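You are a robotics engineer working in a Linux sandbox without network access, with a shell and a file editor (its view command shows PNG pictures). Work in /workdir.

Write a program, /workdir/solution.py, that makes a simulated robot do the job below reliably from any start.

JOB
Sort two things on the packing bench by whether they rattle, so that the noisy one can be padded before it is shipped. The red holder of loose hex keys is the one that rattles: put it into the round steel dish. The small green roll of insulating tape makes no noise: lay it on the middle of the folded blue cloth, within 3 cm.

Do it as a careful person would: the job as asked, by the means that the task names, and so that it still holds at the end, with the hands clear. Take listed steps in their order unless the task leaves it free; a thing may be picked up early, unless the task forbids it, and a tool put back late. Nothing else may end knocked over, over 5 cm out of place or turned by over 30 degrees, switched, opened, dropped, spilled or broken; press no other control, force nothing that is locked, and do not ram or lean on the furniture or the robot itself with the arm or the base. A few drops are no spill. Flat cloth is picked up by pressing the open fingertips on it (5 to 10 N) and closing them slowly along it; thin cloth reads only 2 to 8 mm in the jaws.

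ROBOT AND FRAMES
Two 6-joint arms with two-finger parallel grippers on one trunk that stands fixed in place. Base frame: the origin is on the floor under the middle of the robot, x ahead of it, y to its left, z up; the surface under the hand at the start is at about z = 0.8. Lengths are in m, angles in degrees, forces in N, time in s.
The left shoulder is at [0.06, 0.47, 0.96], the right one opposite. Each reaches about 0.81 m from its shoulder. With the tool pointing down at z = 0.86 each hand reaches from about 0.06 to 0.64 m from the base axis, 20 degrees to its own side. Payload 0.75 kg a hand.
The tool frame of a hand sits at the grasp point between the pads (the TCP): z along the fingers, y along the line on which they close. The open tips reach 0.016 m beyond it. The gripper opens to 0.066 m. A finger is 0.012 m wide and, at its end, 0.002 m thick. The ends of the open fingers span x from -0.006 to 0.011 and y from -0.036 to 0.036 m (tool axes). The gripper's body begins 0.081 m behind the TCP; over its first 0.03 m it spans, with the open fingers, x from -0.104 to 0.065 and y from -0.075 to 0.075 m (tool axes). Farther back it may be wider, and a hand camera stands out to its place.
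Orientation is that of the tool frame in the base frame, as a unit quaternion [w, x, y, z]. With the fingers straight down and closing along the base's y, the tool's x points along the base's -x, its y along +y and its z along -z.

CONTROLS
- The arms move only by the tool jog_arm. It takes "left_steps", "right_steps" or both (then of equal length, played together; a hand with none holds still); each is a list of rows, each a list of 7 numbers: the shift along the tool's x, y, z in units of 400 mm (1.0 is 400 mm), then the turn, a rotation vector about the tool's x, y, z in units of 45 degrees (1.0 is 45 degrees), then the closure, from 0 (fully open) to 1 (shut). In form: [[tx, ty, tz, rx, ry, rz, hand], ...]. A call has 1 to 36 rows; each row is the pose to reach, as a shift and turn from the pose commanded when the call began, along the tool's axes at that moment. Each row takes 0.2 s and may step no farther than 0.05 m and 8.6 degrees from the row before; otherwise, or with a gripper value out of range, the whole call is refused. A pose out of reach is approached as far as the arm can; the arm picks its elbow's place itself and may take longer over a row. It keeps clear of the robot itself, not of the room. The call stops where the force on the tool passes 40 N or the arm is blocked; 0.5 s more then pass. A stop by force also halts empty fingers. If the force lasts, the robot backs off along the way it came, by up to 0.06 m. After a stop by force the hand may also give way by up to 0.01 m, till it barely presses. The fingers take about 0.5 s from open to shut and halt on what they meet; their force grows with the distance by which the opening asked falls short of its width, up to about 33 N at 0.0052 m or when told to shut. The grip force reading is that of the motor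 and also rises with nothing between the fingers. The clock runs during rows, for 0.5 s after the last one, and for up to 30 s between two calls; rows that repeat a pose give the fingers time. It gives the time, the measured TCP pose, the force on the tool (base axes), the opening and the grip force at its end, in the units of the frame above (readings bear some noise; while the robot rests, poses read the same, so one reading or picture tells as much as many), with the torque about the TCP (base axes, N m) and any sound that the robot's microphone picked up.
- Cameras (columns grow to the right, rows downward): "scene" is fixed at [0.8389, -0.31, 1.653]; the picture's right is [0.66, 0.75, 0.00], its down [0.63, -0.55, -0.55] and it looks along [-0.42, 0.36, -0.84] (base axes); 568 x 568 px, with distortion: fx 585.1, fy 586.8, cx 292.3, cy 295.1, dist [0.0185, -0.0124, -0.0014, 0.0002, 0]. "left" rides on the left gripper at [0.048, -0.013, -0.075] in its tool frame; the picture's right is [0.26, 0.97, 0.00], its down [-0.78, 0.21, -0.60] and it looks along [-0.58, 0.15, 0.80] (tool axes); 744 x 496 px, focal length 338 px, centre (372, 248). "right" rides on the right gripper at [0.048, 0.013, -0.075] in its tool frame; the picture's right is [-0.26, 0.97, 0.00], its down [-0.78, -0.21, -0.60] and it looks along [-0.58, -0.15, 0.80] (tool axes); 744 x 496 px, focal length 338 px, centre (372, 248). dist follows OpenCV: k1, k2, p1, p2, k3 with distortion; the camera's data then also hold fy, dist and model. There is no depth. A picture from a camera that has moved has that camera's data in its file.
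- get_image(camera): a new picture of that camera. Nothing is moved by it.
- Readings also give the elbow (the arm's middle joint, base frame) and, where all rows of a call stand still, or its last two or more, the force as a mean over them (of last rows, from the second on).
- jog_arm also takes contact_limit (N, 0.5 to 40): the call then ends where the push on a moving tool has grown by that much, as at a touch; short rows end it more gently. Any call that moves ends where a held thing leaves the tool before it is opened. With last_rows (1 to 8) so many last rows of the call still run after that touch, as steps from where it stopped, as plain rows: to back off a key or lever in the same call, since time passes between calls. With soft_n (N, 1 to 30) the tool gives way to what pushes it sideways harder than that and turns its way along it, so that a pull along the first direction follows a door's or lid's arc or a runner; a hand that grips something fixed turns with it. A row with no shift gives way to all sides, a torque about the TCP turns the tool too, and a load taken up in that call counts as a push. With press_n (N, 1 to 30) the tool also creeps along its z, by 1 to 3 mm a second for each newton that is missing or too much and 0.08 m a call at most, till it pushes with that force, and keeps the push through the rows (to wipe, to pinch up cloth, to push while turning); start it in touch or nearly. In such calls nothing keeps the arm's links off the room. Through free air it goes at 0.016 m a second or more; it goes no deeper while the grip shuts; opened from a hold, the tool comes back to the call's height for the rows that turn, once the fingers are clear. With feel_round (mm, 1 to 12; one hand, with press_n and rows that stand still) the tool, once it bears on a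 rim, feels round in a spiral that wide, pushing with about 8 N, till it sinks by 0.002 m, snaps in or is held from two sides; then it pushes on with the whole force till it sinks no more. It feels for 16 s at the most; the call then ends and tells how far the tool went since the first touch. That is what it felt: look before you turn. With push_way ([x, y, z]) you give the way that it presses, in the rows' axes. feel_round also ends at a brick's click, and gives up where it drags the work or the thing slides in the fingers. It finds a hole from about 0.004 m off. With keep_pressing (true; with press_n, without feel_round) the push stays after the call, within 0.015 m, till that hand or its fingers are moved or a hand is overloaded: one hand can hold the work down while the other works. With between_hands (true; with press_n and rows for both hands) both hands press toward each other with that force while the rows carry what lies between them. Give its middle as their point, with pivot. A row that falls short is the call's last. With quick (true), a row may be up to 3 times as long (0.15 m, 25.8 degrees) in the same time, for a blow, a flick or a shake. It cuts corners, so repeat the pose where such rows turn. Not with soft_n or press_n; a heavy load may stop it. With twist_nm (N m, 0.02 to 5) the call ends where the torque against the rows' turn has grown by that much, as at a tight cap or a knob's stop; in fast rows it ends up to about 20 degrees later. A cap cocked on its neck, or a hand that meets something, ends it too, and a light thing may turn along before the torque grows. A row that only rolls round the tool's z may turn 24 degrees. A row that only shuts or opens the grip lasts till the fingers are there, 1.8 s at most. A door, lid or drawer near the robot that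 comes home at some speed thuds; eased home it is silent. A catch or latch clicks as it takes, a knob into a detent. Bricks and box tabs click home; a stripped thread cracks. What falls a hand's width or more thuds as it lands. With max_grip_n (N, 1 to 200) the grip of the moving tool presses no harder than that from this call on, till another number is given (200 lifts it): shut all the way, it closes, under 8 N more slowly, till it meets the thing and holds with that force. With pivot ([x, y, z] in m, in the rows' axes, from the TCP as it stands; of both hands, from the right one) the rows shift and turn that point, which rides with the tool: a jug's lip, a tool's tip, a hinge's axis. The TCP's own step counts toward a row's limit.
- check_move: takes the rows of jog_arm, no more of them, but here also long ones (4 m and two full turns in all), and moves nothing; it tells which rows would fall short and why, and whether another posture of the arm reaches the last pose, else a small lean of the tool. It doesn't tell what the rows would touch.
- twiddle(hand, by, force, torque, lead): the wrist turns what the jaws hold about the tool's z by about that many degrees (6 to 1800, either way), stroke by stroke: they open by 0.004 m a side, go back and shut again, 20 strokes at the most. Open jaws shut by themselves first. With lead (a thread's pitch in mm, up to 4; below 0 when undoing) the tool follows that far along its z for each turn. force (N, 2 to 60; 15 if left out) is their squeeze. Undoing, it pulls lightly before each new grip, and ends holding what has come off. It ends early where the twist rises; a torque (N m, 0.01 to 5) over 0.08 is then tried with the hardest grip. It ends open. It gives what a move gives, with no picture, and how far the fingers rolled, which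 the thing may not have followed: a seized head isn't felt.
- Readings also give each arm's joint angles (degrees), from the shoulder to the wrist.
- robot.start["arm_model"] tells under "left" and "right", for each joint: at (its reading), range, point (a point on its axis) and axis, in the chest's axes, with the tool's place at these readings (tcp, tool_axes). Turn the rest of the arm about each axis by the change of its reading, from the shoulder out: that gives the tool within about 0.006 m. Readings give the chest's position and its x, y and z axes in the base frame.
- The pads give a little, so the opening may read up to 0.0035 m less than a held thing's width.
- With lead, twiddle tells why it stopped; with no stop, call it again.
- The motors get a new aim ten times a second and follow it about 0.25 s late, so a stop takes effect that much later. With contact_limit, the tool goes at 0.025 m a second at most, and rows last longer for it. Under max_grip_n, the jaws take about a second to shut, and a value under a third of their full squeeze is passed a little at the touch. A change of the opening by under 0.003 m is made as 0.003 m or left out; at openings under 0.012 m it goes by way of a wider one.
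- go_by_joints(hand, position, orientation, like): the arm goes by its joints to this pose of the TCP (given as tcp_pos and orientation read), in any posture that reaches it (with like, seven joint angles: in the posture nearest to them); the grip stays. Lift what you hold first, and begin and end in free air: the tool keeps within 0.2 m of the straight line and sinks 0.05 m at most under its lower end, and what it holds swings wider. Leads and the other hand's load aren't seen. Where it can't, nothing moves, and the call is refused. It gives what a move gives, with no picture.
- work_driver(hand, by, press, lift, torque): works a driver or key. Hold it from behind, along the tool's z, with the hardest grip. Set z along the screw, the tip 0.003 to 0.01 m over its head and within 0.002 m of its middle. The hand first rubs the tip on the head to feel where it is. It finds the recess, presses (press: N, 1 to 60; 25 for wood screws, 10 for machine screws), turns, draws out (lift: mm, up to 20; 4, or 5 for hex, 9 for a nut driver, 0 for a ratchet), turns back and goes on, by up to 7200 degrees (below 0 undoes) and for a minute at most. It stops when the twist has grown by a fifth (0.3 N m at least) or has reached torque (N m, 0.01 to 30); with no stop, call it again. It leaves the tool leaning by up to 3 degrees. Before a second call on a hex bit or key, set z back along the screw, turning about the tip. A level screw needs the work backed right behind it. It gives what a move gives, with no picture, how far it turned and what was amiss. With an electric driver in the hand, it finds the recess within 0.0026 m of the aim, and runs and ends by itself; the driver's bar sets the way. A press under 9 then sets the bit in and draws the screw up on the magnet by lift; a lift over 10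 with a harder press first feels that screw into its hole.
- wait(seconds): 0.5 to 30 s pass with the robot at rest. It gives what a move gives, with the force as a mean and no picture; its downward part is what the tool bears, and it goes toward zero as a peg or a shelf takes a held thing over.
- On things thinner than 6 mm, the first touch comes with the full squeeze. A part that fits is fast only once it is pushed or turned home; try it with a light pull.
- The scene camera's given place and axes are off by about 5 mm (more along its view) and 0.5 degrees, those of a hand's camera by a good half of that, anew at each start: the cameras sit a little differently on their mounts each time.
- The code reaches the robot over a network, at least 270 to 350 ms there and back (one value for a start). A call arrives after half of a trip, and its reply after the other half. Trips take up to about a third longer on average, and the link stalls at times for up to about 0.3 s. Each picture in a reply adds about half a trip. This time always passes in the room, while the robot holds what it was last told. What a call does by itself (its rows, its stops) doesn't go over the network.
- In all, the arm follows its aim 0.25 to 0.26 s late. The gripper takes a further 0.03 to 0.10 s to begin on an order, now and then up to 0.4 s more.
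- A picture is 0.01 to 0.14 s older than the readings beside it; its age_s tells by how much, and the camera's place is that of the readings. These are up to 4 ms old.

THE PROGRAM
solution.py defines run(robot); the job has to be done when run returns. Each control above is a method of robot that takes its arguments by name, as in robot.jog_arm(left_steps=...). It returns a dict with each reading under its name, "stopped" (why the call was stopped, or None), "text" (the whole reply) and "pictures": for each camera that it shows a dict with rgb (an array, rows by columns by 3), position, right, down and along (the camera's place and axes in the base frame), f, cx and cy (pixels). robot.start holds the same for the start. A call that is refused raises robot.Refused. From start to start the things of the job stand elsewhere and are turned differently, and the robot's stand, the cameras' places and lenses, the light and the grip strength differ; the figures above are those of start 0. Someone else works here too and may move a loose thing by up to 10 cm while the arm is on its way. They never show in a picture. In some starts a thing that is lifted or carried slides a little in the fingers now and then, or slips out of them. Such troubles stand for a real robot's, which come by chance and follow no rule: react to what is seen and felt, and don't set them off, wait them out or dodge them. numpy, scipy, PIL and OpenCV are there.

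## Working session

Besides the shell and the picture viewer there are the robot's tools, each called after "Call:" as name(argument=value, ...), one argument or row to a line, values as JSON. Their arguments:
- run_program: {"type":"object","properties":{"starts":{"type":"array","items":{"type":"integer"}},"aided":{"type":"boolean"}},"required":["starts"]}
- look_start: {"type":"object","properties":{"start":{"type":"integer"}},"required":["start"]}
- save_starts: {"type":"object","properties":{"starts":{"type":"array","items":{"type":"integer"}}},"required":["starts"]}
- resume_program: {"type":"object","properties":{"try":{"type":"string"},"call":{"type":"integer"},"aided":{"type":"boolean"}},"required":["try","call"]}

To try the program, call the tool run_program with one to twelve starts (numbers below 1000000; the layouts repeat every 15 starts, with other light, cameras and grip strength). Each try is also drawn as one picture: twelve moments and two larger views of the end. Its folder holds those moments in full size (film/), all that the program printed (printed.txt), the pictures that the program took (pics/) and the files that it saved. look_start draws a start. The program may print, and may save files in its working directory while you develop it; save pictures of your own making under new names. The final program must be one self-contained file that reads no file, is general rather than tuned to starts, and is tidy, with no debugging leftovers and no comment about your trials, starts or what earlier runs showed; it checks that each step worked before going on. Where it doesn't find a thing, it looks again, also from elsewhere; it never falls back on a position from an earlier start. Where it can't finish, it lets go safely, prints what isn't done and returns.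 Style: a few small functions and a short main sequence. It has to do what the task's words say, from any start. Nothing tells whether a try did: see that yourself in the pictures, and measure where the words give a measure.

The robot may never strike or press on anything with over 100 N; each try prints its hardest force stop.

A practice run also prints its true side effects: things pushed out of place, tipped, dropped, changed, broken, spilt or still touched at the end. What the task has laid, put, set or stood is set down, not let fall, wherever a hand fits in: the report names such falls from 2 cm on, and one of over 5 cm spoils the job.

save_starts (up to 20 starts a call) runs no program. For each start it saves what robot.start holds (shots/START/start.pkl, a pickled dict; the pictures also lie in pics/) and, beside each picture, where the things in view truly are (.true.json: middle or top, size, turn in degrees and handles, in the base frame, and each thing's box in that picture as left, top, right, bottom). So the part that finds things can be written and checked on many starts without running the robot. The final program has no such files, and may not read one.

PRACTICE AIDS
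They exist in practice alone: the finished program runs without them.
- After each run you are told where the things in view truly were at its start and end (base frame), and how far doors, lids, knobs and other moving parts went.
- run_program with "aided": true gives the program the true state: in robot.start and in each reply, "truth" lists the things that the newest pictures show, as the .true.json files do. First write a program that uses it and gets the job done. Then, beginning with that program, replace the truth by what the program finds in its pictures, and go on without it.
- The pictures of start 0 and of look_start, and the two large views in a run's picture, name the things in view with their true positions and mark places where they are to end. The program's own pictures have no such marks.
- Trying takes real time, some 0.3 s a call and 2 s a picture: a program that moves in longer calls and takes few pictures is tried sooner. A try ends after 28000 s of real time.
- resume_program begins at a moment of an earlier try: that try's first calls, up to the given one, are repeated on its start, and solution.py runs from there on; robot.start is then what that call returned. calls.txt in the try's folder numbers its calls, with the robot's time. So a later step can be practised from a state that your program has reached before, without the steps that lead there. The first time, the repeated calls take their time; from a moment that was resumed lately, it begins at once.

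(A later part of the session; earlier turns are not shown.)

Call:
run_program(
  starts=[17,18,20,29,30,31,34,40],
  aided=true,
)

```text
start 17: the program ran to its end; ended at 263 s after 128 calls; force stops 0; side effects: none; picture: runs/015_start17/film.png
truly, at the start (base frame, m): hex key set middle [0.399, 0.179, 0.814], turned 131.0 degrees; steel parts dish middle [0.613, 0.207, 0.821], turned -151.0 degrees; insulating tape middle [0.271, -0.017, 0.809], turned 113.0 degrees; folded cleaning cloth middle [0.382, -0.21, 0.81], turned -171.0 degrees
truly, at the end (base frame, m): hex key set middle [0.617, 0.214, 0.828], turned 158.0 degrees; steel parts dish middle [0.613, 0.208, 0.821], turned -148.0 degrees; insulating tape middle [0.384, -0.215, 0.83], turned 92.0 degrees; folded cleaning cloth middle [0.381, -0.212, 0.81], turned -171.0 degrees; pen middle [0.53, 0.5, 0.805], turned -96.0 degrees; marker pen middle [0.6, 0.48, 0.809], turned -82.0 degrees; tare key middle [0.645, -0.375, 0.85], slid to -0.0 (shut 0.0, open 0.002); shipping label middle [0.54, -0.64, 0.801], turned -85.0 degrees
truly, parts that move: tare key slides from 0 (shut) to 2 (open) mm: -0 at the start, -0 to -0 on the way, -0 at the end
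S grip18 lined picked DROP27 UNDELIVERED S grip18 lean picked down . S+ S grip0 lined picked DROP68 UNDELIVERED S grip0 lined picked down . S+ S+ S+ | pics 23 calls 128 t 259.5

start 18: the program ran to its end; ended at 293 s after 146 calls; force stops 0; side effects: none; picture: runs/015_start18/film.png
truly, at the start (base frame, m): hex key set middle [0.34, 0.128, 0.814], turned -151.0 degrees; steel parts dish middle [0.522, 0.142, 0.821], turned 62.0 degrees; insulating tape middle [0.472, -0.059, 0.809], turned 155.0 degrees; folded cleaning cloth middle [0.415, -0.219, 0.81], turned 170.0 degrees
truly, at the end (base frame, m): hex key set middle [0.527, 0.148, 0.828], turned 139.0 degrees; steel parts dish middle [0.522, 0.142, 0.821], turned 63.0 degrees; insulating tape middle [0.414, -0.22, 0.83], turned 172.0 degrees; folded cleaning cloth middle [0.415, -0.219, 0.81], turned 170.0 degrees
truly, parts that move: tare key slides from 0 (shut) to 2 (open) mm: -0 at the start, -0 to -0 on the way, -0 at the end
S grip9 lined picked DROP45 UNDELIVERED S grip9 grip9 lined picked down . S+ S grip15 lined picked DROP42 UNDELIVERED S grip0 lined picked down . S+ S+ S+ | pics 26 calls 146 t 290.1

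start 20: the program ran to its end; ended at 405 s after 200 calls; force stops 0; side effects: none; picture: runs/015_start20/film.png
truly, at the start (base frame, m): hex key set middle [0.261, 0.172, 0.814], turned -22.0 degrees; steel parts dish middle [0.617, 0.161, 0.821], turned 154.0 degrees; insulating tape middle [0.354, 0.063, 0.809], turned 160.0 degrees; folded cleaning cloth middle [0.361, -0.226, 0.81], turned 77.0 degrees; tare key middle [0.645, -0.275, 0.85], slid to -0.0 (shut 0.0, open 0.002)
truly, at the end (base frame, m): hex key set middle [0.617, 0.161, 0.828], turned -32.0 degrees; steel parts dish middle [0.618, 0.161, 0.821], turned 153.0 degrees; insulating tape middle [0.359, -0.229, 0.83], turned 166.0 degrees; folded cleaning cloth middle [0.36, -0.228, 0.81], turned 77.0 degrees; pen middle [0.53, 0.6, 0.805], turned -96.0 degrees; tare key middle [0.645, -0.275, 0.85], slid to -0.0 (shut 0.0, open 0.002); marker pen middle [0.6, 0.58, 0.809], turned -82.0 degrees; shipping label middle [0.63, -0.53, 0.801], turned -94.0 degrees
truly, parts that move: tare key slides from 0 (shut) to 2 (open) mm: -0 at the start, -0 to -0 on the way, -0 at the end
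S grip21 lined picked DROP79 UNDELIVERED S grip24 grip24 grip24 lined SLIP NOPICK S grip21 lined SLIP NOPICK S grip21 lined picked down . S+ S grip24 lined picked DROP84 UNDELIVERED S grip0 lined picked down . S+ S+ S+ | pics 35 calls 200 t 401.5

start 29: the program ran to its end; ended at 286 s after 137 calls; force stops 0; side effects: none; picture: runs/015_start29/film.png
truly, at the start (base frame, m): hex key set middle [0.328, 0.055, 0.814], turned 178.0 degrees; steel parts dish middle [0.563, 0.272, 0.821], turned 173.0 degrees; insulating tape middle [0.465, 0.075, 0.809], turned -35.0 degrees; folded cleaning cloth middle [0.458, -0.127, 0.81], turned -94.0 degrees; tare key middle [0.645, -0.275, 0.85], slid to -0.0 (shut 0.0, open 0.002)
truly, at the end (base frame, m): hex key set middle [0.56, 0.267, 0.832], turned 155.0 degrees; steel parts dish middle [0.563, 0.272, 0.821], turned 172.0 degrees; insulating tape middle [0.45, -0.131, 0.83], turned -63.0 degrees; folded cleaning cloth middle [0.451, -0.132, 0.81], turned -94.0 degrees; pen middle [0.53, 0.6, 0.805], turned -96.0 degrees; tare key middle [0.645, -0.275, 0.85], slid to -0.0 (shut 0.0, open 0.002); marker pen middle [0.6, 0.58, 0.809], turned -82.0 degrees
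truly, parts that move: tare key slides from 0 (shut) to 2 (open) mm: -0 at the start, -0 to -0 on the way, -0 at the end
S grip0 lined picked DROP27 UNDELIVERED S grip0 grip0 lean picked down . S+ S grip36 lined picked DROP17 UNDELIVERED S+ grip0 lined picked down . S+ S+ S+ | pics 26 calls 137 t 282.3

start 30: the program ran to its end; ended at 306 s after 148 calls; force stops 0; side effects: insulating tape was dropped, not set down; insulating tape was let fall 7 cm into its place; picture: runs/015_start30/film.png
truly, at the start (base frame, m): hex key set middle [0.375, 0.106, 0.814], turned -51.0 degrees; steel parts dish middle [0.565, 0.213, 0.821], turned -47.0 degrees; insulating tape middle [0.334, -0.113, 0.809], turned 151.0 degrees; folded cleaning cloth middle [0.564, -0.161, 0.81], turned 175.0 degrees; tare key middle [0.695, -0.325, 0.85], slid to -0.0 (shut 0.0, open 0.002)
truly, at the end (base frame, m): hex key set middle [0.558, 0.199, 0.832], turned 151.0 degrees; steel parts dish middle [0.564, 0.21, 0.821], turned -54.0 degrees; insulating tape middle [0.564, -0.163, 0.83], turned 120.0 degrees; folded cleaning cloth middle [0.563, -0.162, 0.81], turned 175.0 degrees; shipping label middle [0.59, -0.59, 0.801], turned -85.0 degrees; marker pen middle [0.65, 0.53, 0.809], turned -82.0 degrees
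truly, parts that move: tare key slides from 0 (shut) to 2 (open) mm: -0 at the start, -0 to -0 on the way, -0 at the end
S grip6 LOST S grip6 lined picked DROP66 UNDELIVERED S grip6 lined picked SLIP UNDELIVERED S+ grip6 grip6 lean NOPICK S+ S grip15 lined picked DROP2 UNDELIVERED S+ grip15 lined picked down . S+ S+ S+ | pics 29 calls 148 t 302.8

start 31: the program ran to its end; ended at 287 s after 144 calls; force stops 0; side effects: none; picture: runs/015_start31/film.png
truly, at the start (base frame, m): hex key set middle [0.353, 0.154, 0.814], turned 134.0 degrees; steel parts dish middle [0.597, 0.078, 0.821], turned 138.0 degrees; insulating tape middle [0.257, -0.053, 0.809], turned 160.0 degrees; folded cleaning cloth middle [0.363, -0.236, 0.81], turned 179.0 degrees
truly, at the end (base frame, m): hex key set middle [0.61, 0.065, 0.828], turned 116.0 degrees; steel parts dish middle [0.607, 0.07, 0.821], turned 138.0 degrees; insulating tape middle [0.361, -0.242, 0.83], turned 97.0 degrees; folded cleaning cloth middle [0.361, -0.238, 0.81], turned 180.0 degrees; tare key middle [0.645, -0.375, 0.85], slid to -0.0 (shut 0.0, open 0.002); shipping label middle [0.54, -0.64, 0.801], turned -85.0 degrees
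truly, parts that move: tare key slides from 0 (shut) to 2 (open) mm: -0 at the start, -0 to -0 on the way, -0 at the end
S grip24 lined picked DROP34 UNDELIVERED S grip36 lean picked down . S+ S grip0 lined picked DROP60 UNDELIVERED S grip0 lined picked down . S+ S+ S+ | pics 25 calls 144 t 283.1

start 34: the program ran to its end; ended at 267 s after 124 calls; force stops 0; side effects: none; picture: runs/015_start34/film.png
truly, at the start (base frame, m): hex key set middle [0.442, 0.153, 0.814], turned 89.0 degrees; steel parts dish middle [0.688, 0.132, 0.821], turned -103.0 degrees; insulating tape middle [0.323, 0.055, 0.809], turned -111.0 degrees; folded cleaning cloth middle [0.544, -0.085, 0.81], turned -21.0 degrees
truly, at the end (base frame, m): hex key set middle [0.671, 0.142, 0.846], turned 104.0 degrees; steel parts dish middle [0.689, 0.132, 0.821], turned -102.0 degrees; insulating tape middle [0.538, -0.082, 0.83], turned -122.0 degrees; folded cleaning cloth middle [0.54, -0.084, 0.81], turned -21.0 degrees; marker pen middle [0.65, 0.53, 0.809], turned -82.0 degrees
truly, parts that move: tare key slides from 0 (shut) to 2 (open) mm: -0 at the start, -0 to -0 on the way, -0 at the end
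S grip39 grip39 lined SLIP NOPICK S grip39 lined picked DROP61 UNDELIVERED S+ grip45 gripNone LOST S+ S grip24 lined picked DROP65 UNDELIVERED S grip24 lined picked down . S+ S+ S+ | pics 23 calls 124 t 263.6

start 40: the program ran to its end; ended at 221 s after 110 calls; force stops 0; side effects: none; picture: runs/015_start40/film.png
truly, at the start (base frame, m): hex key set middle [0.312, 0.187, 0.814], turned 120.0 degrees; steel parts dish middle [0.737, 0.216, 0.821], turned -174.0 degrees; insulating tape middle [0.529, 0.013, 0.809], turned -169.0 degrees; folded cleaning cloth middle [0.485, -0.174, 0.81], turned 76.0 degrees; tare key middle [0.695, -0.275, 0.85], slid to -0.0 (shut 0.0, open 0.002)
truly, at the end (base frame, m): hex key set middle [0.747, 0.219, 0.828], turned 98.0 degrees; steel parts dish middle [0.737, 0.216, 0.821], turned -173.0 degrees; insulating tape middle [0.467, -0.187, 0.83], turned 150.0 degrees; folded cleaning cloth middle [0.478, -0.175, 0.81], turned 76.0 degrees; shipping label middle [0.59, -0.54, 0.801], turned -85.0 degrees
truly, parts that move: tare key slides from 0 (shut) to 2 (open) mm: -0 at the start, -0 to -0 on the way, -0 at the end
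S grip33 grip39 lined picked DROP59 UNDELIVERED S+ gripNone LOST S+ S grip30 lined picked DROP19 UNDELIVERED S grip0 grip0 lined picked down . S+ S+ S+ | pics 22 calls 110 t 217.5
```

```bash
cd /workdir && cat dev/build.sh && wc -l dev/*.py && cat dev/vis.py
```

```text
#!/bin/sh
cd /workdir; cat dev/vis.py dev/act.py dev/job.py dev/dbg.py > solution.py; python -m py_compile solution.py
  196 dev/act.py
  135 dev/act_old.py
   21 dev/camerr.py
   19 dev/chroma.py
   66 dev/dbg.py
   24 dev/exp.py
   21 dev/fgeo.py
   49 dev/fgeo2.py
   22 dev/inject.py
  264 dev/job.py
   14 dev/lay.py
   10 dev/mont.py
   31 dev/ov.py
   14 dev/plate.py
   20 dev/replay.py
   28 dev/stats.py
   21 dev/t_cases.py
   12 dev/t_dish.py
   17 dev/t_dish2.py
   37 dev/t_est.py
   15 dev/t_goal.py
   28 dev/t_goals.py
   11 dev/t_lean.py
    8 dev/t_mount.py
   28 dev/t_placed.py
   15 dev/t_placed2.py
   16 dev/t_pose.py
   17 dev/t_scene.py
   19 dev/tips.py
  277 dev/vis.py
  214 dev/vis_old.py
 1669 total
"""Put the red hex key holder into the steel dish, then the green tape on the blue cloth."""
from collections import namedtuple
from itertools import product

import cv2
import numpy as np
from scipy.ndimage import map_coordinates
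from scipy.optimize import least_squares, minimize
from scipy.spatial.transform import Rotation

BENCH = 0.80                                      # height of the bench top
AREA = np.array([[0.14, -0.50], [0.86, 0.50]])    # corners of the part of the bench that is searched
UP = np.array([0.0, 0.0, 1.0])


# ---------------------------------------------------------------- geometry

def turn(axes, degrees):
    return Rotation.from_euler(axes, degrees, degrees=True).as_matrix()


def ring(radius, z=0.0, count=72):
    angle = np.linspace(0, 2 * np.pi, count, endpoint=False)
    return np.c_[radius * np.cos(angle), radius * np.sin(angle), np.full(count, z)]


def grid(*axes):
    return np.stack(np.meshgrid(*axes), -1).reshape(-1, len(axes))


def box(length, width, height):
    return grid([-length / 2, length / 2], [-width / 2, width / 2], [0, height])


def apart(a, b):
    """Horizontal distance between two points."""
    return float(np.hypot(a[0] - b[0], a[1] - b[1]))


def inside_area(point):
    return bool(np.all(point[:2] > AREA[0]) and np.all(point[:2] < AREA[1]))


# ---------------------------------------------------------------- the things

# colour: hue, hue spread and least saturation; shape: points round the thing, its foot at the origin
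Thing = namedtuple('Thing', 'name colour shape')
HOLDER = Thing('hex key holder', (0, 9, 62), box(0.104, 0.034, 0.028))
TAPE = Thing('tape roll', (63, 20, 62), np.r_[ring(0.031), ring(0.031, 0.019)])
CLOTH = Thing('blue cloth', (110, 7, 105), box(0.156, 0.156, 0.012))
DISH = Thing('steel dish', None, ring(0.0735, 0.043))
HOLDER_ON_ITS_SIDE = box(0.104, 0.027, 0.035)
YELLOW_KEY = (20, 9, 90)

# shape: that of the thing as it lies; foot: middle of its underside;
# miss: mean misfit of the outline; seen: share of the outline in view
Sighting = namedtuple('Sighting', 'shape foot yaw slope miss seen')


# ---------------------------------------------------------------- seeing

class Picture:
    """A picture with its camera. A hand camera's lean about `pivot` is uncertain, and is fitted."""

    def __init__(self, data, pivot=None):
        self.lens = np.array([[data['f'], 0, data['cx'] - 0.5],
                              [0, data.get('fy', data['f']), data['cy'] - 0.5], [0, 0, 1]])
        self.rgb = data['rgb']
        if 'dist' in data:
            self.rgb = cv2.undistort(self.rgb, self.lens, np.array(data['dist'], float))
        self.eye = np.array(data['position'], float)
        self.axes = np.array([data['right'], data['down'], data['along']], float)
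        self.pivot = self.eye if pivot is None else pivot
        self.height_doubt, self.lean_doubt = (0.0002, 0.01) if pivot is None else (0.008, 3.0)
        self.hsv = cv2.cvtColor(cv2.GaussianBlur(self.rgb, (3, 3), 0), cv2.COLOR_RGB2HSV).astype(int)
        self.clear = np.zeros(self.rgb.shape[:2], np.uint8)     # 0 at the border and on the fingers
        self.clear[3:-3, 3:-3] = 1

    def project(self, points, lean=(0, 0)):
        points = (points - self.pivot) @ turn('xy', lean) + self.pivot
        local = (points - self.eye) @ self.axes.T @ self.lens.T
        return local[..., :2] / np.maximum(local[..., 2:], 1e-3)

    def cast(self, pixels, z, lean=(0, 0)):
        """Where the rays through these pixels meet the height z."""
        leaning = turn('xy', lean).T
        eye = (self.eye - self.pivot) @ leaning + self.pivot
        rays = np.c_[pixels, np.ones(len(pixels))] @ np.linalg.inv(self.lens).T @ self.axes @ leaning
        return eye + rays * (z - eye[2]) / np.minimum(rays[:, 2:], -1e-3)

    def pixel_size(self, point):
        return max((point - self.eye) @ self.axes[2], 0.03) / self.lens[0, 0]

    def mask(self, hue, spread, saturation):
        h, s, v = np.moveaxis(self.hsv, 2, 0)
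        return ((abs((h - hue + 90) % 180 - 90) <= spread) & (s > saturation) & (s * v > 4500)).astype(np.uint8)

    def hide(self, points):
        """Take what lies behind these points out of the clear part of the picture."""
        hull = cv2.convexHull(self.project(points).astype(np.int32))
        cv2.fillConvexPoly(self.clear, hull, 0)
        cv2.polylines(self.clear, [hull], True, 0, 9)

    def bare(self):
        """Mask of what is grey and light like the bench, and so hides nothing."""
        s, v = self.hsv[..., 1], self.hsv[..., 2]
        return ((s < 70) & (v > 0.42 * np.percentile(v, 75))).astype(np.uint8) & self.clear


def sample(image, pixels, order=0):
    return map_coordinates(image, [pixels[..., 1], pixels[..., 0]], order=order)


def shows_keys(picture, outline):
    within = np.zeros_like(picture.clear)
    cv2.fillConvexPoly(within, cv2.convexHull(outline.astype(np.int32)), 1)
    return (within & picture.mask(*YELLOW_KEY)).sum() > 0.004 * within.sum()


def patches(picture, thing, height):
    """Outlines of the largest patches of the thing's colour, each with the pieces that lie next to it."""
    contours, _ = cv2.findContours(picture.mask(*thing.colour), cv2.RETR_EXTERNAL, cv2.CHAIN_APPROX_SIMPLE)
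    radius = np.linalg.norm(thing.shape[:, :2], axis=1).max()
    pieces = []
    for contour in sorted(contours, key=cv2.contourArea)[-60:]:
        pixels, area = contour[:, 0].astype(float), cv2.contourArea(contour)
        middle = picture.cast(pixels.mean(0)[None], height + thing.shape[:, 2].mean())[0]
        scale = picture.pixel_size(middle)
        key = thing is not HOLDER and min(cv2.minAreaRect(contour)[1]) * scale < 0.009
        if area > 6 and 1e-5 < area * scale ** 2 < 6 * radius ** 2 and inside_area(middle) and not key:
            pieces.append((area * scale ** 2, middle, pixels))
    pieces.sort(key=lambda piece: -piece[0])
    for area, middle, _ in pieces[:4]:
        if area > 0.04 * radius ** 2:
            yield np.vstack([pixels for _, m, pixels in pieces if apart(m, middle) < 1.3 * radius])


def fit_outline(picture, outline, shape, foot, yaw, slope=None):
    """Fit a shape to an outline; without a slope it lies level. Where the outline is hidden, it may reach beyond."""
    ways = ring(1.0, count=48)[:, :2]
    extents = outline @ ways.T
    free = picture.bare() | picture.mask(*CLOTH.colour) & picture.clear
    shown = sample(free, outline[extents.argmax(0)] + 4 * ways) > 0
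    level = slope is None
    start = np.r_[foot, yaw, (0, 0) if level else slope]
    doubt = np.array([0.05, 0.05, picture.height_doubt, 60, picture.lean_doubt, picture.lean_doubt])
    if not level:
        doubt[2:] = 0.01, 5, 4, 12

    def corners(x):
        if level:
            return picture.project(shape @ turn('z', x[3]).T + x[:3], x[4:])
        return picture.project(shape @ turn('ZXY', x[3:]).T + x[:3])

    def misfit(x, open_ways):
        beyond = (corners(x) @ ways.T).max(0) - extents.max(0) - 0.5
        return np.r_[np.where(open_ways, beyond, np.minimum(beyond, 0)) / grain, 2 * (x - start) / doubt]

    x, open_ways = start, shown
    grain = max(1.0, 0.012 * np.ptp(shape[:, 1]) / picture.pixel_size(foot))
    for _ in range(2):
        x = least_squares(misfit, x, args=(open_ways,), loss='soft_l1', x_scale=doubt, max_nfev=40).x
        pixels = corners(x)
        open_ways = shown & (sample(picture.clear, pixels[(pixels @ ways.T).argmax(0)]) > 0)
    miss = abs(misfit(x, open_ways)[:len(ways)]).sum() / max(open_ways.sum(), 1) * grain * picture.pixel_size(x[:3])
    oddness = np.sum(((x - start) / doubt)[[2, 4, 5]] ** 2)         # of the height and lean that the fit needs
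    return Sighting(shape, x[:3], x[3], x[4:] * (not level), miss + 2e-5 * oddness, open_ways.mean())


def best(sightings, thing):
    size = np.ptp(thing.shape, axis=0)
    sightings = [s for s in sightings if s.miss < 0.08 * size[0] and s.seen > 0.2]
    return min(sightings, key=lambda s: (s.miss + 0.02 * size[1]) / s.seen, default=None)


def find_loose(picture, thing, height=BENCH, shape=None, slope=None):
    """The holder or the tape, lying at this height. `shape` tells how it lies, where that is known."""
    outlines = list(patches(picture, thing, height))
    shapes, quarters = [thing.shape if shape is None else shape], [0]
    if thing is HOLDER:
        outlines = [outline for outline in outlines if shows_keys(picture, outline)] or outlines
        shapes, quarters = shapes + [HOLDER_ON_ITS_SIDE] * (shape is None), [0, 90]
    sightings = []
    for outline, shape, quarter in product(outlines, shapes, quarters):
        flat = picture.cast(outline, height + shape[:, 2].mean())
        middle, _, yaw = cv2.minAreaRect(flat[:, :2].astype(np.float32))
        sightings.append(fit_outline(picture, outline, shape, np.r_[middle, height], yaw + quarter, slope))
    return best(sightings, thing)


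def find_near(picture, thing, shape, foot, yaw, slope):
    """The holder or the tape, held or leaning, near where it should be."""
    return best([fit_outline(picture, outline, shape, foot, yaw, slope)
                 for outline in patches(picture, thing, foot[2])], thing)


def fit_square(picture, outline, foot, yaw):
    """Fit the cloth's square to the parts of an outline that border on the bare bench."""
    hull = cv2.convexHull(outline.astype(np.float32))[:, 0]
    sides = np.roll(hull, -1, 0) - hull
    lengths = np.linalg.norm(sides, axis=1)
    which, part = np.divmod(np.interp(np.linspace(0, lengths.sum(), 120, endpoint=False),
                                      np.r_[0, lengths.cumsum()], np.arange(len(hull) + 1)), 1)
    which = which.astype(int)
    pixels = hull[which] + part[:, None] * sides[which]
    outward = (sides[:, ::-1] * [1, -1] / lengths[:, None])[which]
    shown = (sample(picture.bare(), pixels + 4 * outward) & sample(picture.mask(*CLOTH.colour), pixels - 4 * outward)) > 0
    half, _, thickness = CLOTH.shape[-1]
    swell = 1 / (1 - thickness / (picture.eye[2] - BENCH))
    start = np.r_[foot[:2], yaw, 0, 0]
    doubt = np.array([0.02, 0.02, 30, picture.lean_doubt / 2, picture.lean_doubt / 2])

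    def misfit(x):
        flat, eye = (((points - np.r_[x[:2], 0]) @ turn('z', x[2]))[..., :2]
                     for points in (picture.cast(pixels, BENCH, x[3:]), picture.eye))
        beyond = np.minimum(abs(flat), abs(eye + (flat - eye) / swell)).max(1) - half
        return np.r_[np.where(shown, beyond, np.maximum(beyond, 0)) / 0.006, (x - start) / doubt]

    x = least_squares(misfit, start, loss='soft_l1', x_scale=doubt, max_nfev=40).x
    steps = np.linalg.norm(np.diff(picture.cast(np.r_[pixels, pixels[:1]], BENCH), axis=0), axis=1)
    miss = 0.006 * abs(misfit(x)[:len(pixels)]).sum() / max(shown.sum(), 1)
    return Sighting(CLOTH.shape, np.r_[x[:2], BENCH], x[2], x[3:], miss, steps[shown].sum() / (8 * half))


def find_cloth(picture, expected=None):
    sightings = []
    for outline in patches(picture, CLOTH, BENCH):
        middle, _, yaw = cv2.minAreaRect(picture.cast(outline, BENCH)[:, :2].astype(np.float32))
        guesses = [(expected.foot, expected.yaw)] if expected else [(middle, yaw), (middle, yaw + 45)]
        sightings += [fit_square(picture, outline, *guess) for guess in guesses]
    return best(sightings, CLOTH)


def find_dish(picture, expected=None):
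    """The dish's rim: a round edge of its size, within which the picture is less green than the bench."""
    logs = np.log(cv2.GaussianBlur(picture.rgb.astype(np.float32), (0, 0), 1.2) + 5)
    green, warm = (cv2.GaussianBlur(logs @ np.float32(mix), (0, 0), 1.2) for mix in ((-0.5, 1, -0.5), (1, 0, -1)))
    grey, bare = (picture.hsv[..., 1] < 75) & (picture.clear > 0), picture.bare() > 0
    bench = grey & (abs(green - np.percentile(green[bare], 65)) < 0.035) & (warm < np.percentile(warm[bare], 35) + 0.15)
    steel = grey | (picture.mask(0, 12, 0) & picture.clear > 0)      # the steel may mirror the red holder
    steel, bench = steel.astype(np.float32), bench.astype(np.float32)
    spokes, (radius, _, height) = ring(1.0), DISH.shape[0]

    def likeness(middle, gap, lean=(0, 0), order=1):
        outer, inner = (picture.project(middle + (radius + way) * spokes, lean) for way in (gap, -gap))
        tint, light = (sample(image, outer, order) - sample(image, inner, order) for image in (green, logs[..., 1]))
        shown = sample(bench, outer, order) * sample(steel, inner, order)
        return shown * (np.clip(tint / 0.03, -1, 1) + np.clip(abs(light) / 0.2, 0, 1) - 0.4), shown

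    area = AREA if expected is None else expected.foot[:2] + [[-0.12], [0.12]]
    middles = grid(*(np.arange(low, high, 0.006) for low, high in area.T), [BENCH + height])
    scores = likeness(middles[:, None], 0.006, order=0)[0].mean(1)
    x = np.r_[middles[scores.argmax()], 0, 0]
    start, doubt = x, np.array([0.02, 0.02, picture.height_doubt, picture.lean_doubt, picture.lean_doubt])
    for gap in (0.006, 0.003):
        x = climb(lambda x: likeness(x[:3], gap, x[3:])[0].mean() - 0.01 * np.sum(((x - start) / doubt) ** 2),
                  x, np.minimum(doubt / 2, [gap, gap, gap, 2, 2]))
    score, shown = likeness(x[:3], 0.003, x[3:])
    DBG[:] = [score.mean().round(2), shown.mean().round(2), (score.sum()/max(1,shown.sum())).round(2)]
    least, clearness = (0.2, 1.0) if expected else (0.5, 0.65)
    if score.mean() < least or score.sum() < clearness * shown.sum():
        return None
    return Sighting(DISH.shape, x[:3] - height * UP, 0.0, x[3:], 0.0, shown.mean())


def climb(score, start, steps):
    simplex = np.vstack([np.zeros(len(start)), np.eye(len(start))])
    options = dict(initial_simplex=simplex, xatol=0.03, fatol=1.0, maxfev=400)
    return start + steps * minimize(lambda x: -score(start + steps * x), simplex[0], method='Nelder-Mead', options=options).x


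def find(picture, thing, expected=None):
    if thing is DISH:
        return find_dish(picture, expected)
    return find_cloth(picture, expected) if thing is CLOTH else find_loose(picture, thing)

DBG=[]
```

```bash
cd /workdir && cat dev/act.py
```

```text
# ---------------------------------------------------------------- the hands

PAD = np.array([0.003, 0.0, 0.006])     # middle of the fingertips' pads, in tool axes
WRIST = 0.206                           # from the pads back to the wrist
HEEL = np.array([0.065, 0.0, -0.087])   # from the pads to the corner of the gripper that dips when it tilts
ARM = 0.606                             # upper arm and forearm together; they are about equally long
OPEN = 0.066
TILTS = np.arange(0, 46, 3.0)
DOWN = np.diag([-1.0, 1.0, -1.0])
# Outline of a fingertip as the hand's camera sees it, in tool axes, with y counted from the pad's face.
FINGERTIP = np.array([[0.0155, 0.019, -0.02], [0.0096, -0.0004, 0.0153],
                      [-0.0003, -0.0007, 0.0146], [-0.0132, 0.0029, -0.02]])
FINGER = np.r_[FINGERTIP, [[0.02, 0.04, -0.035], [-0.03, 0.003, -0.06], [-0.03, 0.06, -0.06], [0.012, 0.06, -0.05]]]


def attitude(heading, tilt, roll=0.0):
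    """Tool axes for fingers that point down, raised by `tilt` toward the compass direction `heading`."""
    return turn('ZYX', [heading, -tilt, roll]) @ DOWN


class Hand:
    """One arm with its gripper and camera. Its points are those of the pads, in the base frame."""

    def __init__(self, robot, readings, side):
        self.robot, self.readings, self.side = robot, readings, side
        self.sign = 1 if side == 'left' else -1
        self.shoulder = np.array([0.06, 0.47 * self.sign, 0.96])
        self.opening = OPEN
        self.shape = None       # of the held thing
        self.load = None        # the same points in tool axes, from the pads
        self.mount = np.zeros(3)
        self.mount = self.mount_error(self.picture(robot.start['pictures'][side]))

    @property
    def axes(self):
        w, x, y, z = self.readings[self.side + '_orientation']
        return Rotation.from_quat([x, y, z, w]).as_matrix()

    @property
    def tcp(self):
        return np.array(self.readings[self.side + '_tcp_pos'])

    @property
    def point(self):
        return self.tcp + self.axes @ PAD

    @property
    def angles(self):
        return Rotation.from_matrix(self.axes @ DOWN).as_euler('ZYX', degrees=True) * [1, -1, 1]

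    @property
    def width(self):
        return self.readings[self.side + '_gripper_width']

    def outward(self, point):
        return np.degrees(np.arctan2(point[1] - self.shoulder[1], point[0] - self.shoulder[0]))

    def strain(self, point, angles):
        """0 for an easy pose; 1 with the arm stretched, the wrist straight or the heel low over bench or stand."""
        axes = attitude(*angles)
        wrist, heel = point - WRIST * axes[:, 2], point + axes @ HEEL
        span = np.linalg.norm(wrist - self.shoulder)
        droop = np.degrees(np.arccos(min(span / ARM, 1)) - np.arcsin((wrist - self.shoulder)[2] / span))
        under, aside, _ = axes[:, 2] @ attitude(self.outward(wrist), 90 - droop)
        crook = max(under, abs(aside) + min(under, 0))
        low = max(0.845 - heel[2], min(0.23 - heel[0], 0.875 - heel[2]))
        return max(0, (span - 0.555) / 0.04, (0.35 - crook) / 0.2, low / 0.025)

    def easiest(self, foot, grip, tilt_cost, headings=None, rolls=(0,)):
        """The best angles for holding a thing at `foot` and lifting it from there; None if it is out of reach."""
        if headings is None:
            headings = self.outward(foot) + np.array([0, -15, 15, -30, 30, -45, 45])
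        choices = []
        for angles in grid(headings, TILTS, rolls):
            point = foot + turn('z', angles[0]) @ grip
            strain = max(self.strain(point + lift * UP, angles) for lift in (0, 0.08))
            if strain < 1:
                turning = ((angles[0] - headings[0]) / 30) ** 2 + (angles[2] / 4) ** 2
                choices.append((10 * strain ** 2 + tilt_cost(angles[1]) + turning, angles))
        return min(choices, key=lambda choice: choice[0], default=(0, None))[1]

    def take(self, seen):
        """Note how the thing that was seen like this sits in the hand."""
        self.shape = seen.shape
        self.load = (seen.shape @ turn('ZXY', [seen.yaw, *seen.slope]).T + seen.foot - self.point) @ self.axes

    def holding_at(self, spot, angles):
        """Where the pads are when the held thing's middle is over the spot and its underside at that height."""
        load = self.load @ attitude(*angles).T
        return spot - np.r_[load.mean(0)[:2], load[:, 2].min()]

    def fingers(self, shape):
        """The points `shape` of both fingers."""
        return [self.tcp + ((shape + [0, self.width / 2, 0]) * [1, side, 1]) @ self.axes.T for side in (1, -1)]

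    def picture(self, data):
        picture = Picture(data, self.point)
        picture.eye += self.axes @ self.mount
        for finger in self.fingers(FINGER):
            picture.hide(finger)
        return picture

    def look(self):
        return self.picture(self.robot.get_image(camera=self.side)['pictures'][self.side])

    def mount_error(self, picture):
        """How far the camera sits off its given place, from where its picture shows the fingertips."""
        light = np.log(cv2.GaussianBlur(picture.hsv[..., 2].astype(np.float32), (0, 0), 1.0) + 5)
        points, normals = [], []
        for finger in self.fingers(FINGERTIP):
            pixels = picture.project(finger)
            for a, b, share in ((1, 0, 0.5), (1, 2, 0.9), (2, 3, 0.5)):
                normal = (pixels[b] - pixels[a])[::-1] * [1, -1]
                normal *= np.sign(normal @ (pixels[a] - pixels.mean(0))) / np.linalg.norm(normal)
                points += [finger[a] + part * (finger[b] - finger[a]) for part in np.linspace(0.1, share, 10)]
                normals += [normal] * 10
        points, normals = np.array(points), np.array(normals)

        def contrast(shift, gap):
            pixels = picture.project(points - shift @ self.axes.T)
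            outside, inside = (sample(light, pixels + way * normals, 1) for way in (gap, -gap))
            return np.clip(outside - inside, -0.3, 0.9).mean(-1)

        shifts = grid(*[np.arange(-0.009, 0.0091, 0.001)] * 3)
        best = shifts[contrast(shifts[:, None], 3.0).argmax()]
        return climb(lambda shift: contrast(shift, 1.5), best, np.full(3, 0.0007))

    def jog(self, rows, **options):
        try:
            reply = self.robot.jog_arm(**{self.side + '_steps': np.array(rows, float).tolist()}, **options)
        except self.robot.Refused:
            return False
        self.readings.update(reply)
        return not reply['stopped']

    def move(self, point, angles=None, **options):
        """Ease along a straight line; without angles the hand keeps its attitude. False if it was stopped."""
        start, start_angles, tcp, axes = self.point, self.angles, self.tcp, self.axes
        swing = np.zeros(3) if angles is None else angles - start_angles
        count = int(min(max(np.sqrt(np.linalg.norm(point - start) / 0.001), np.linalg.norm(swing) / 5) + 1, 35))
        times = np.r_[np.arange(1, count + 1) / count, 1]
        rows = []
        for part in times ** 2 * (3 - 2 * times):
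            turned = attitude(*(start_angles + part * swing))
            shift = axes.T @ (start + part * (point - start) - turned @ PAD - tcp)
            spin = Rotation.from_matrix(axes.T @ turned).as_rotvec(degrees=True)
            rows.append([*shift / 0.4, *spin / 45, 1 - self.opening / OPEN])
        return self.jog(rows, **options)

    def settle(self, point, angles=None, within=0.004, or_higher=False):
        """Move, and make up for what the joints' friction has held back. False if it didn't get there."""
        def aim():
            return np.r_[point[:2], max(point[2], self.point[2])] if or_higher else point

        for _ in range(4):
            if not self.move(aim(), angles):
                return False
            if np.linalg.norm(aim() - self.point) < within:
                break
        return np.linalg.norm(aim() - self.point) < within + 0.01

    def sink(self, point, slant=UP):
        """Go down a line to a point in ever shorter steps. At a touch, take the push off again and stay."""
        free_push, held_back = 16.0, 0.0
        for _ in range(30):
            height = self.point[2]
            depth = height - point[2]
            step = min(depth, np.clip(depth / 2.5, 0.004, 0.012))
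            if depth < 0.0015 or not self.move(point + slant * (depth - step)):
                return
            short, push = step - (height - self.point[2]), self.readings[self.side + '_ft_force'][2]
            free_push, held_back = (max(push, 6.0), 0.0) if short < 0.3 * step else (free_push, held_back + short)
            if push > free_push + (4 if held_back < 0.008 else 1.5):
                self.move(self.point + min(held_back, 0.008) * UP)
                return

    def set_jaws(self, opening):
        openings = np.r_[np.linspace(self.width, opening, 4)[1:], opening, opening].clip(0, OPEN)
        self.opening = openings[-1]
        self.jog([[0] * 6 + [1 - value / OPEN] for value in openings])

    def rise(self, height):
        """Go straight up to this height at least. False if it didn't get there."""
        for _ in range(5):
            if self.point[2] > height - 0.008:
                return True
            self.move(np.r_[self.point[:2], height])
        return False

    def park(self):
        spot = np.array([0.29, 0.40 * self.sign, BENCH + 0.24])
        if np.linalg.norm(spot - self.point) > 0.04:
            self.rise(BENCH + 0.10)
            self.settle(spot, [self.outward(spot), 0, 0], within=0.04)
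```

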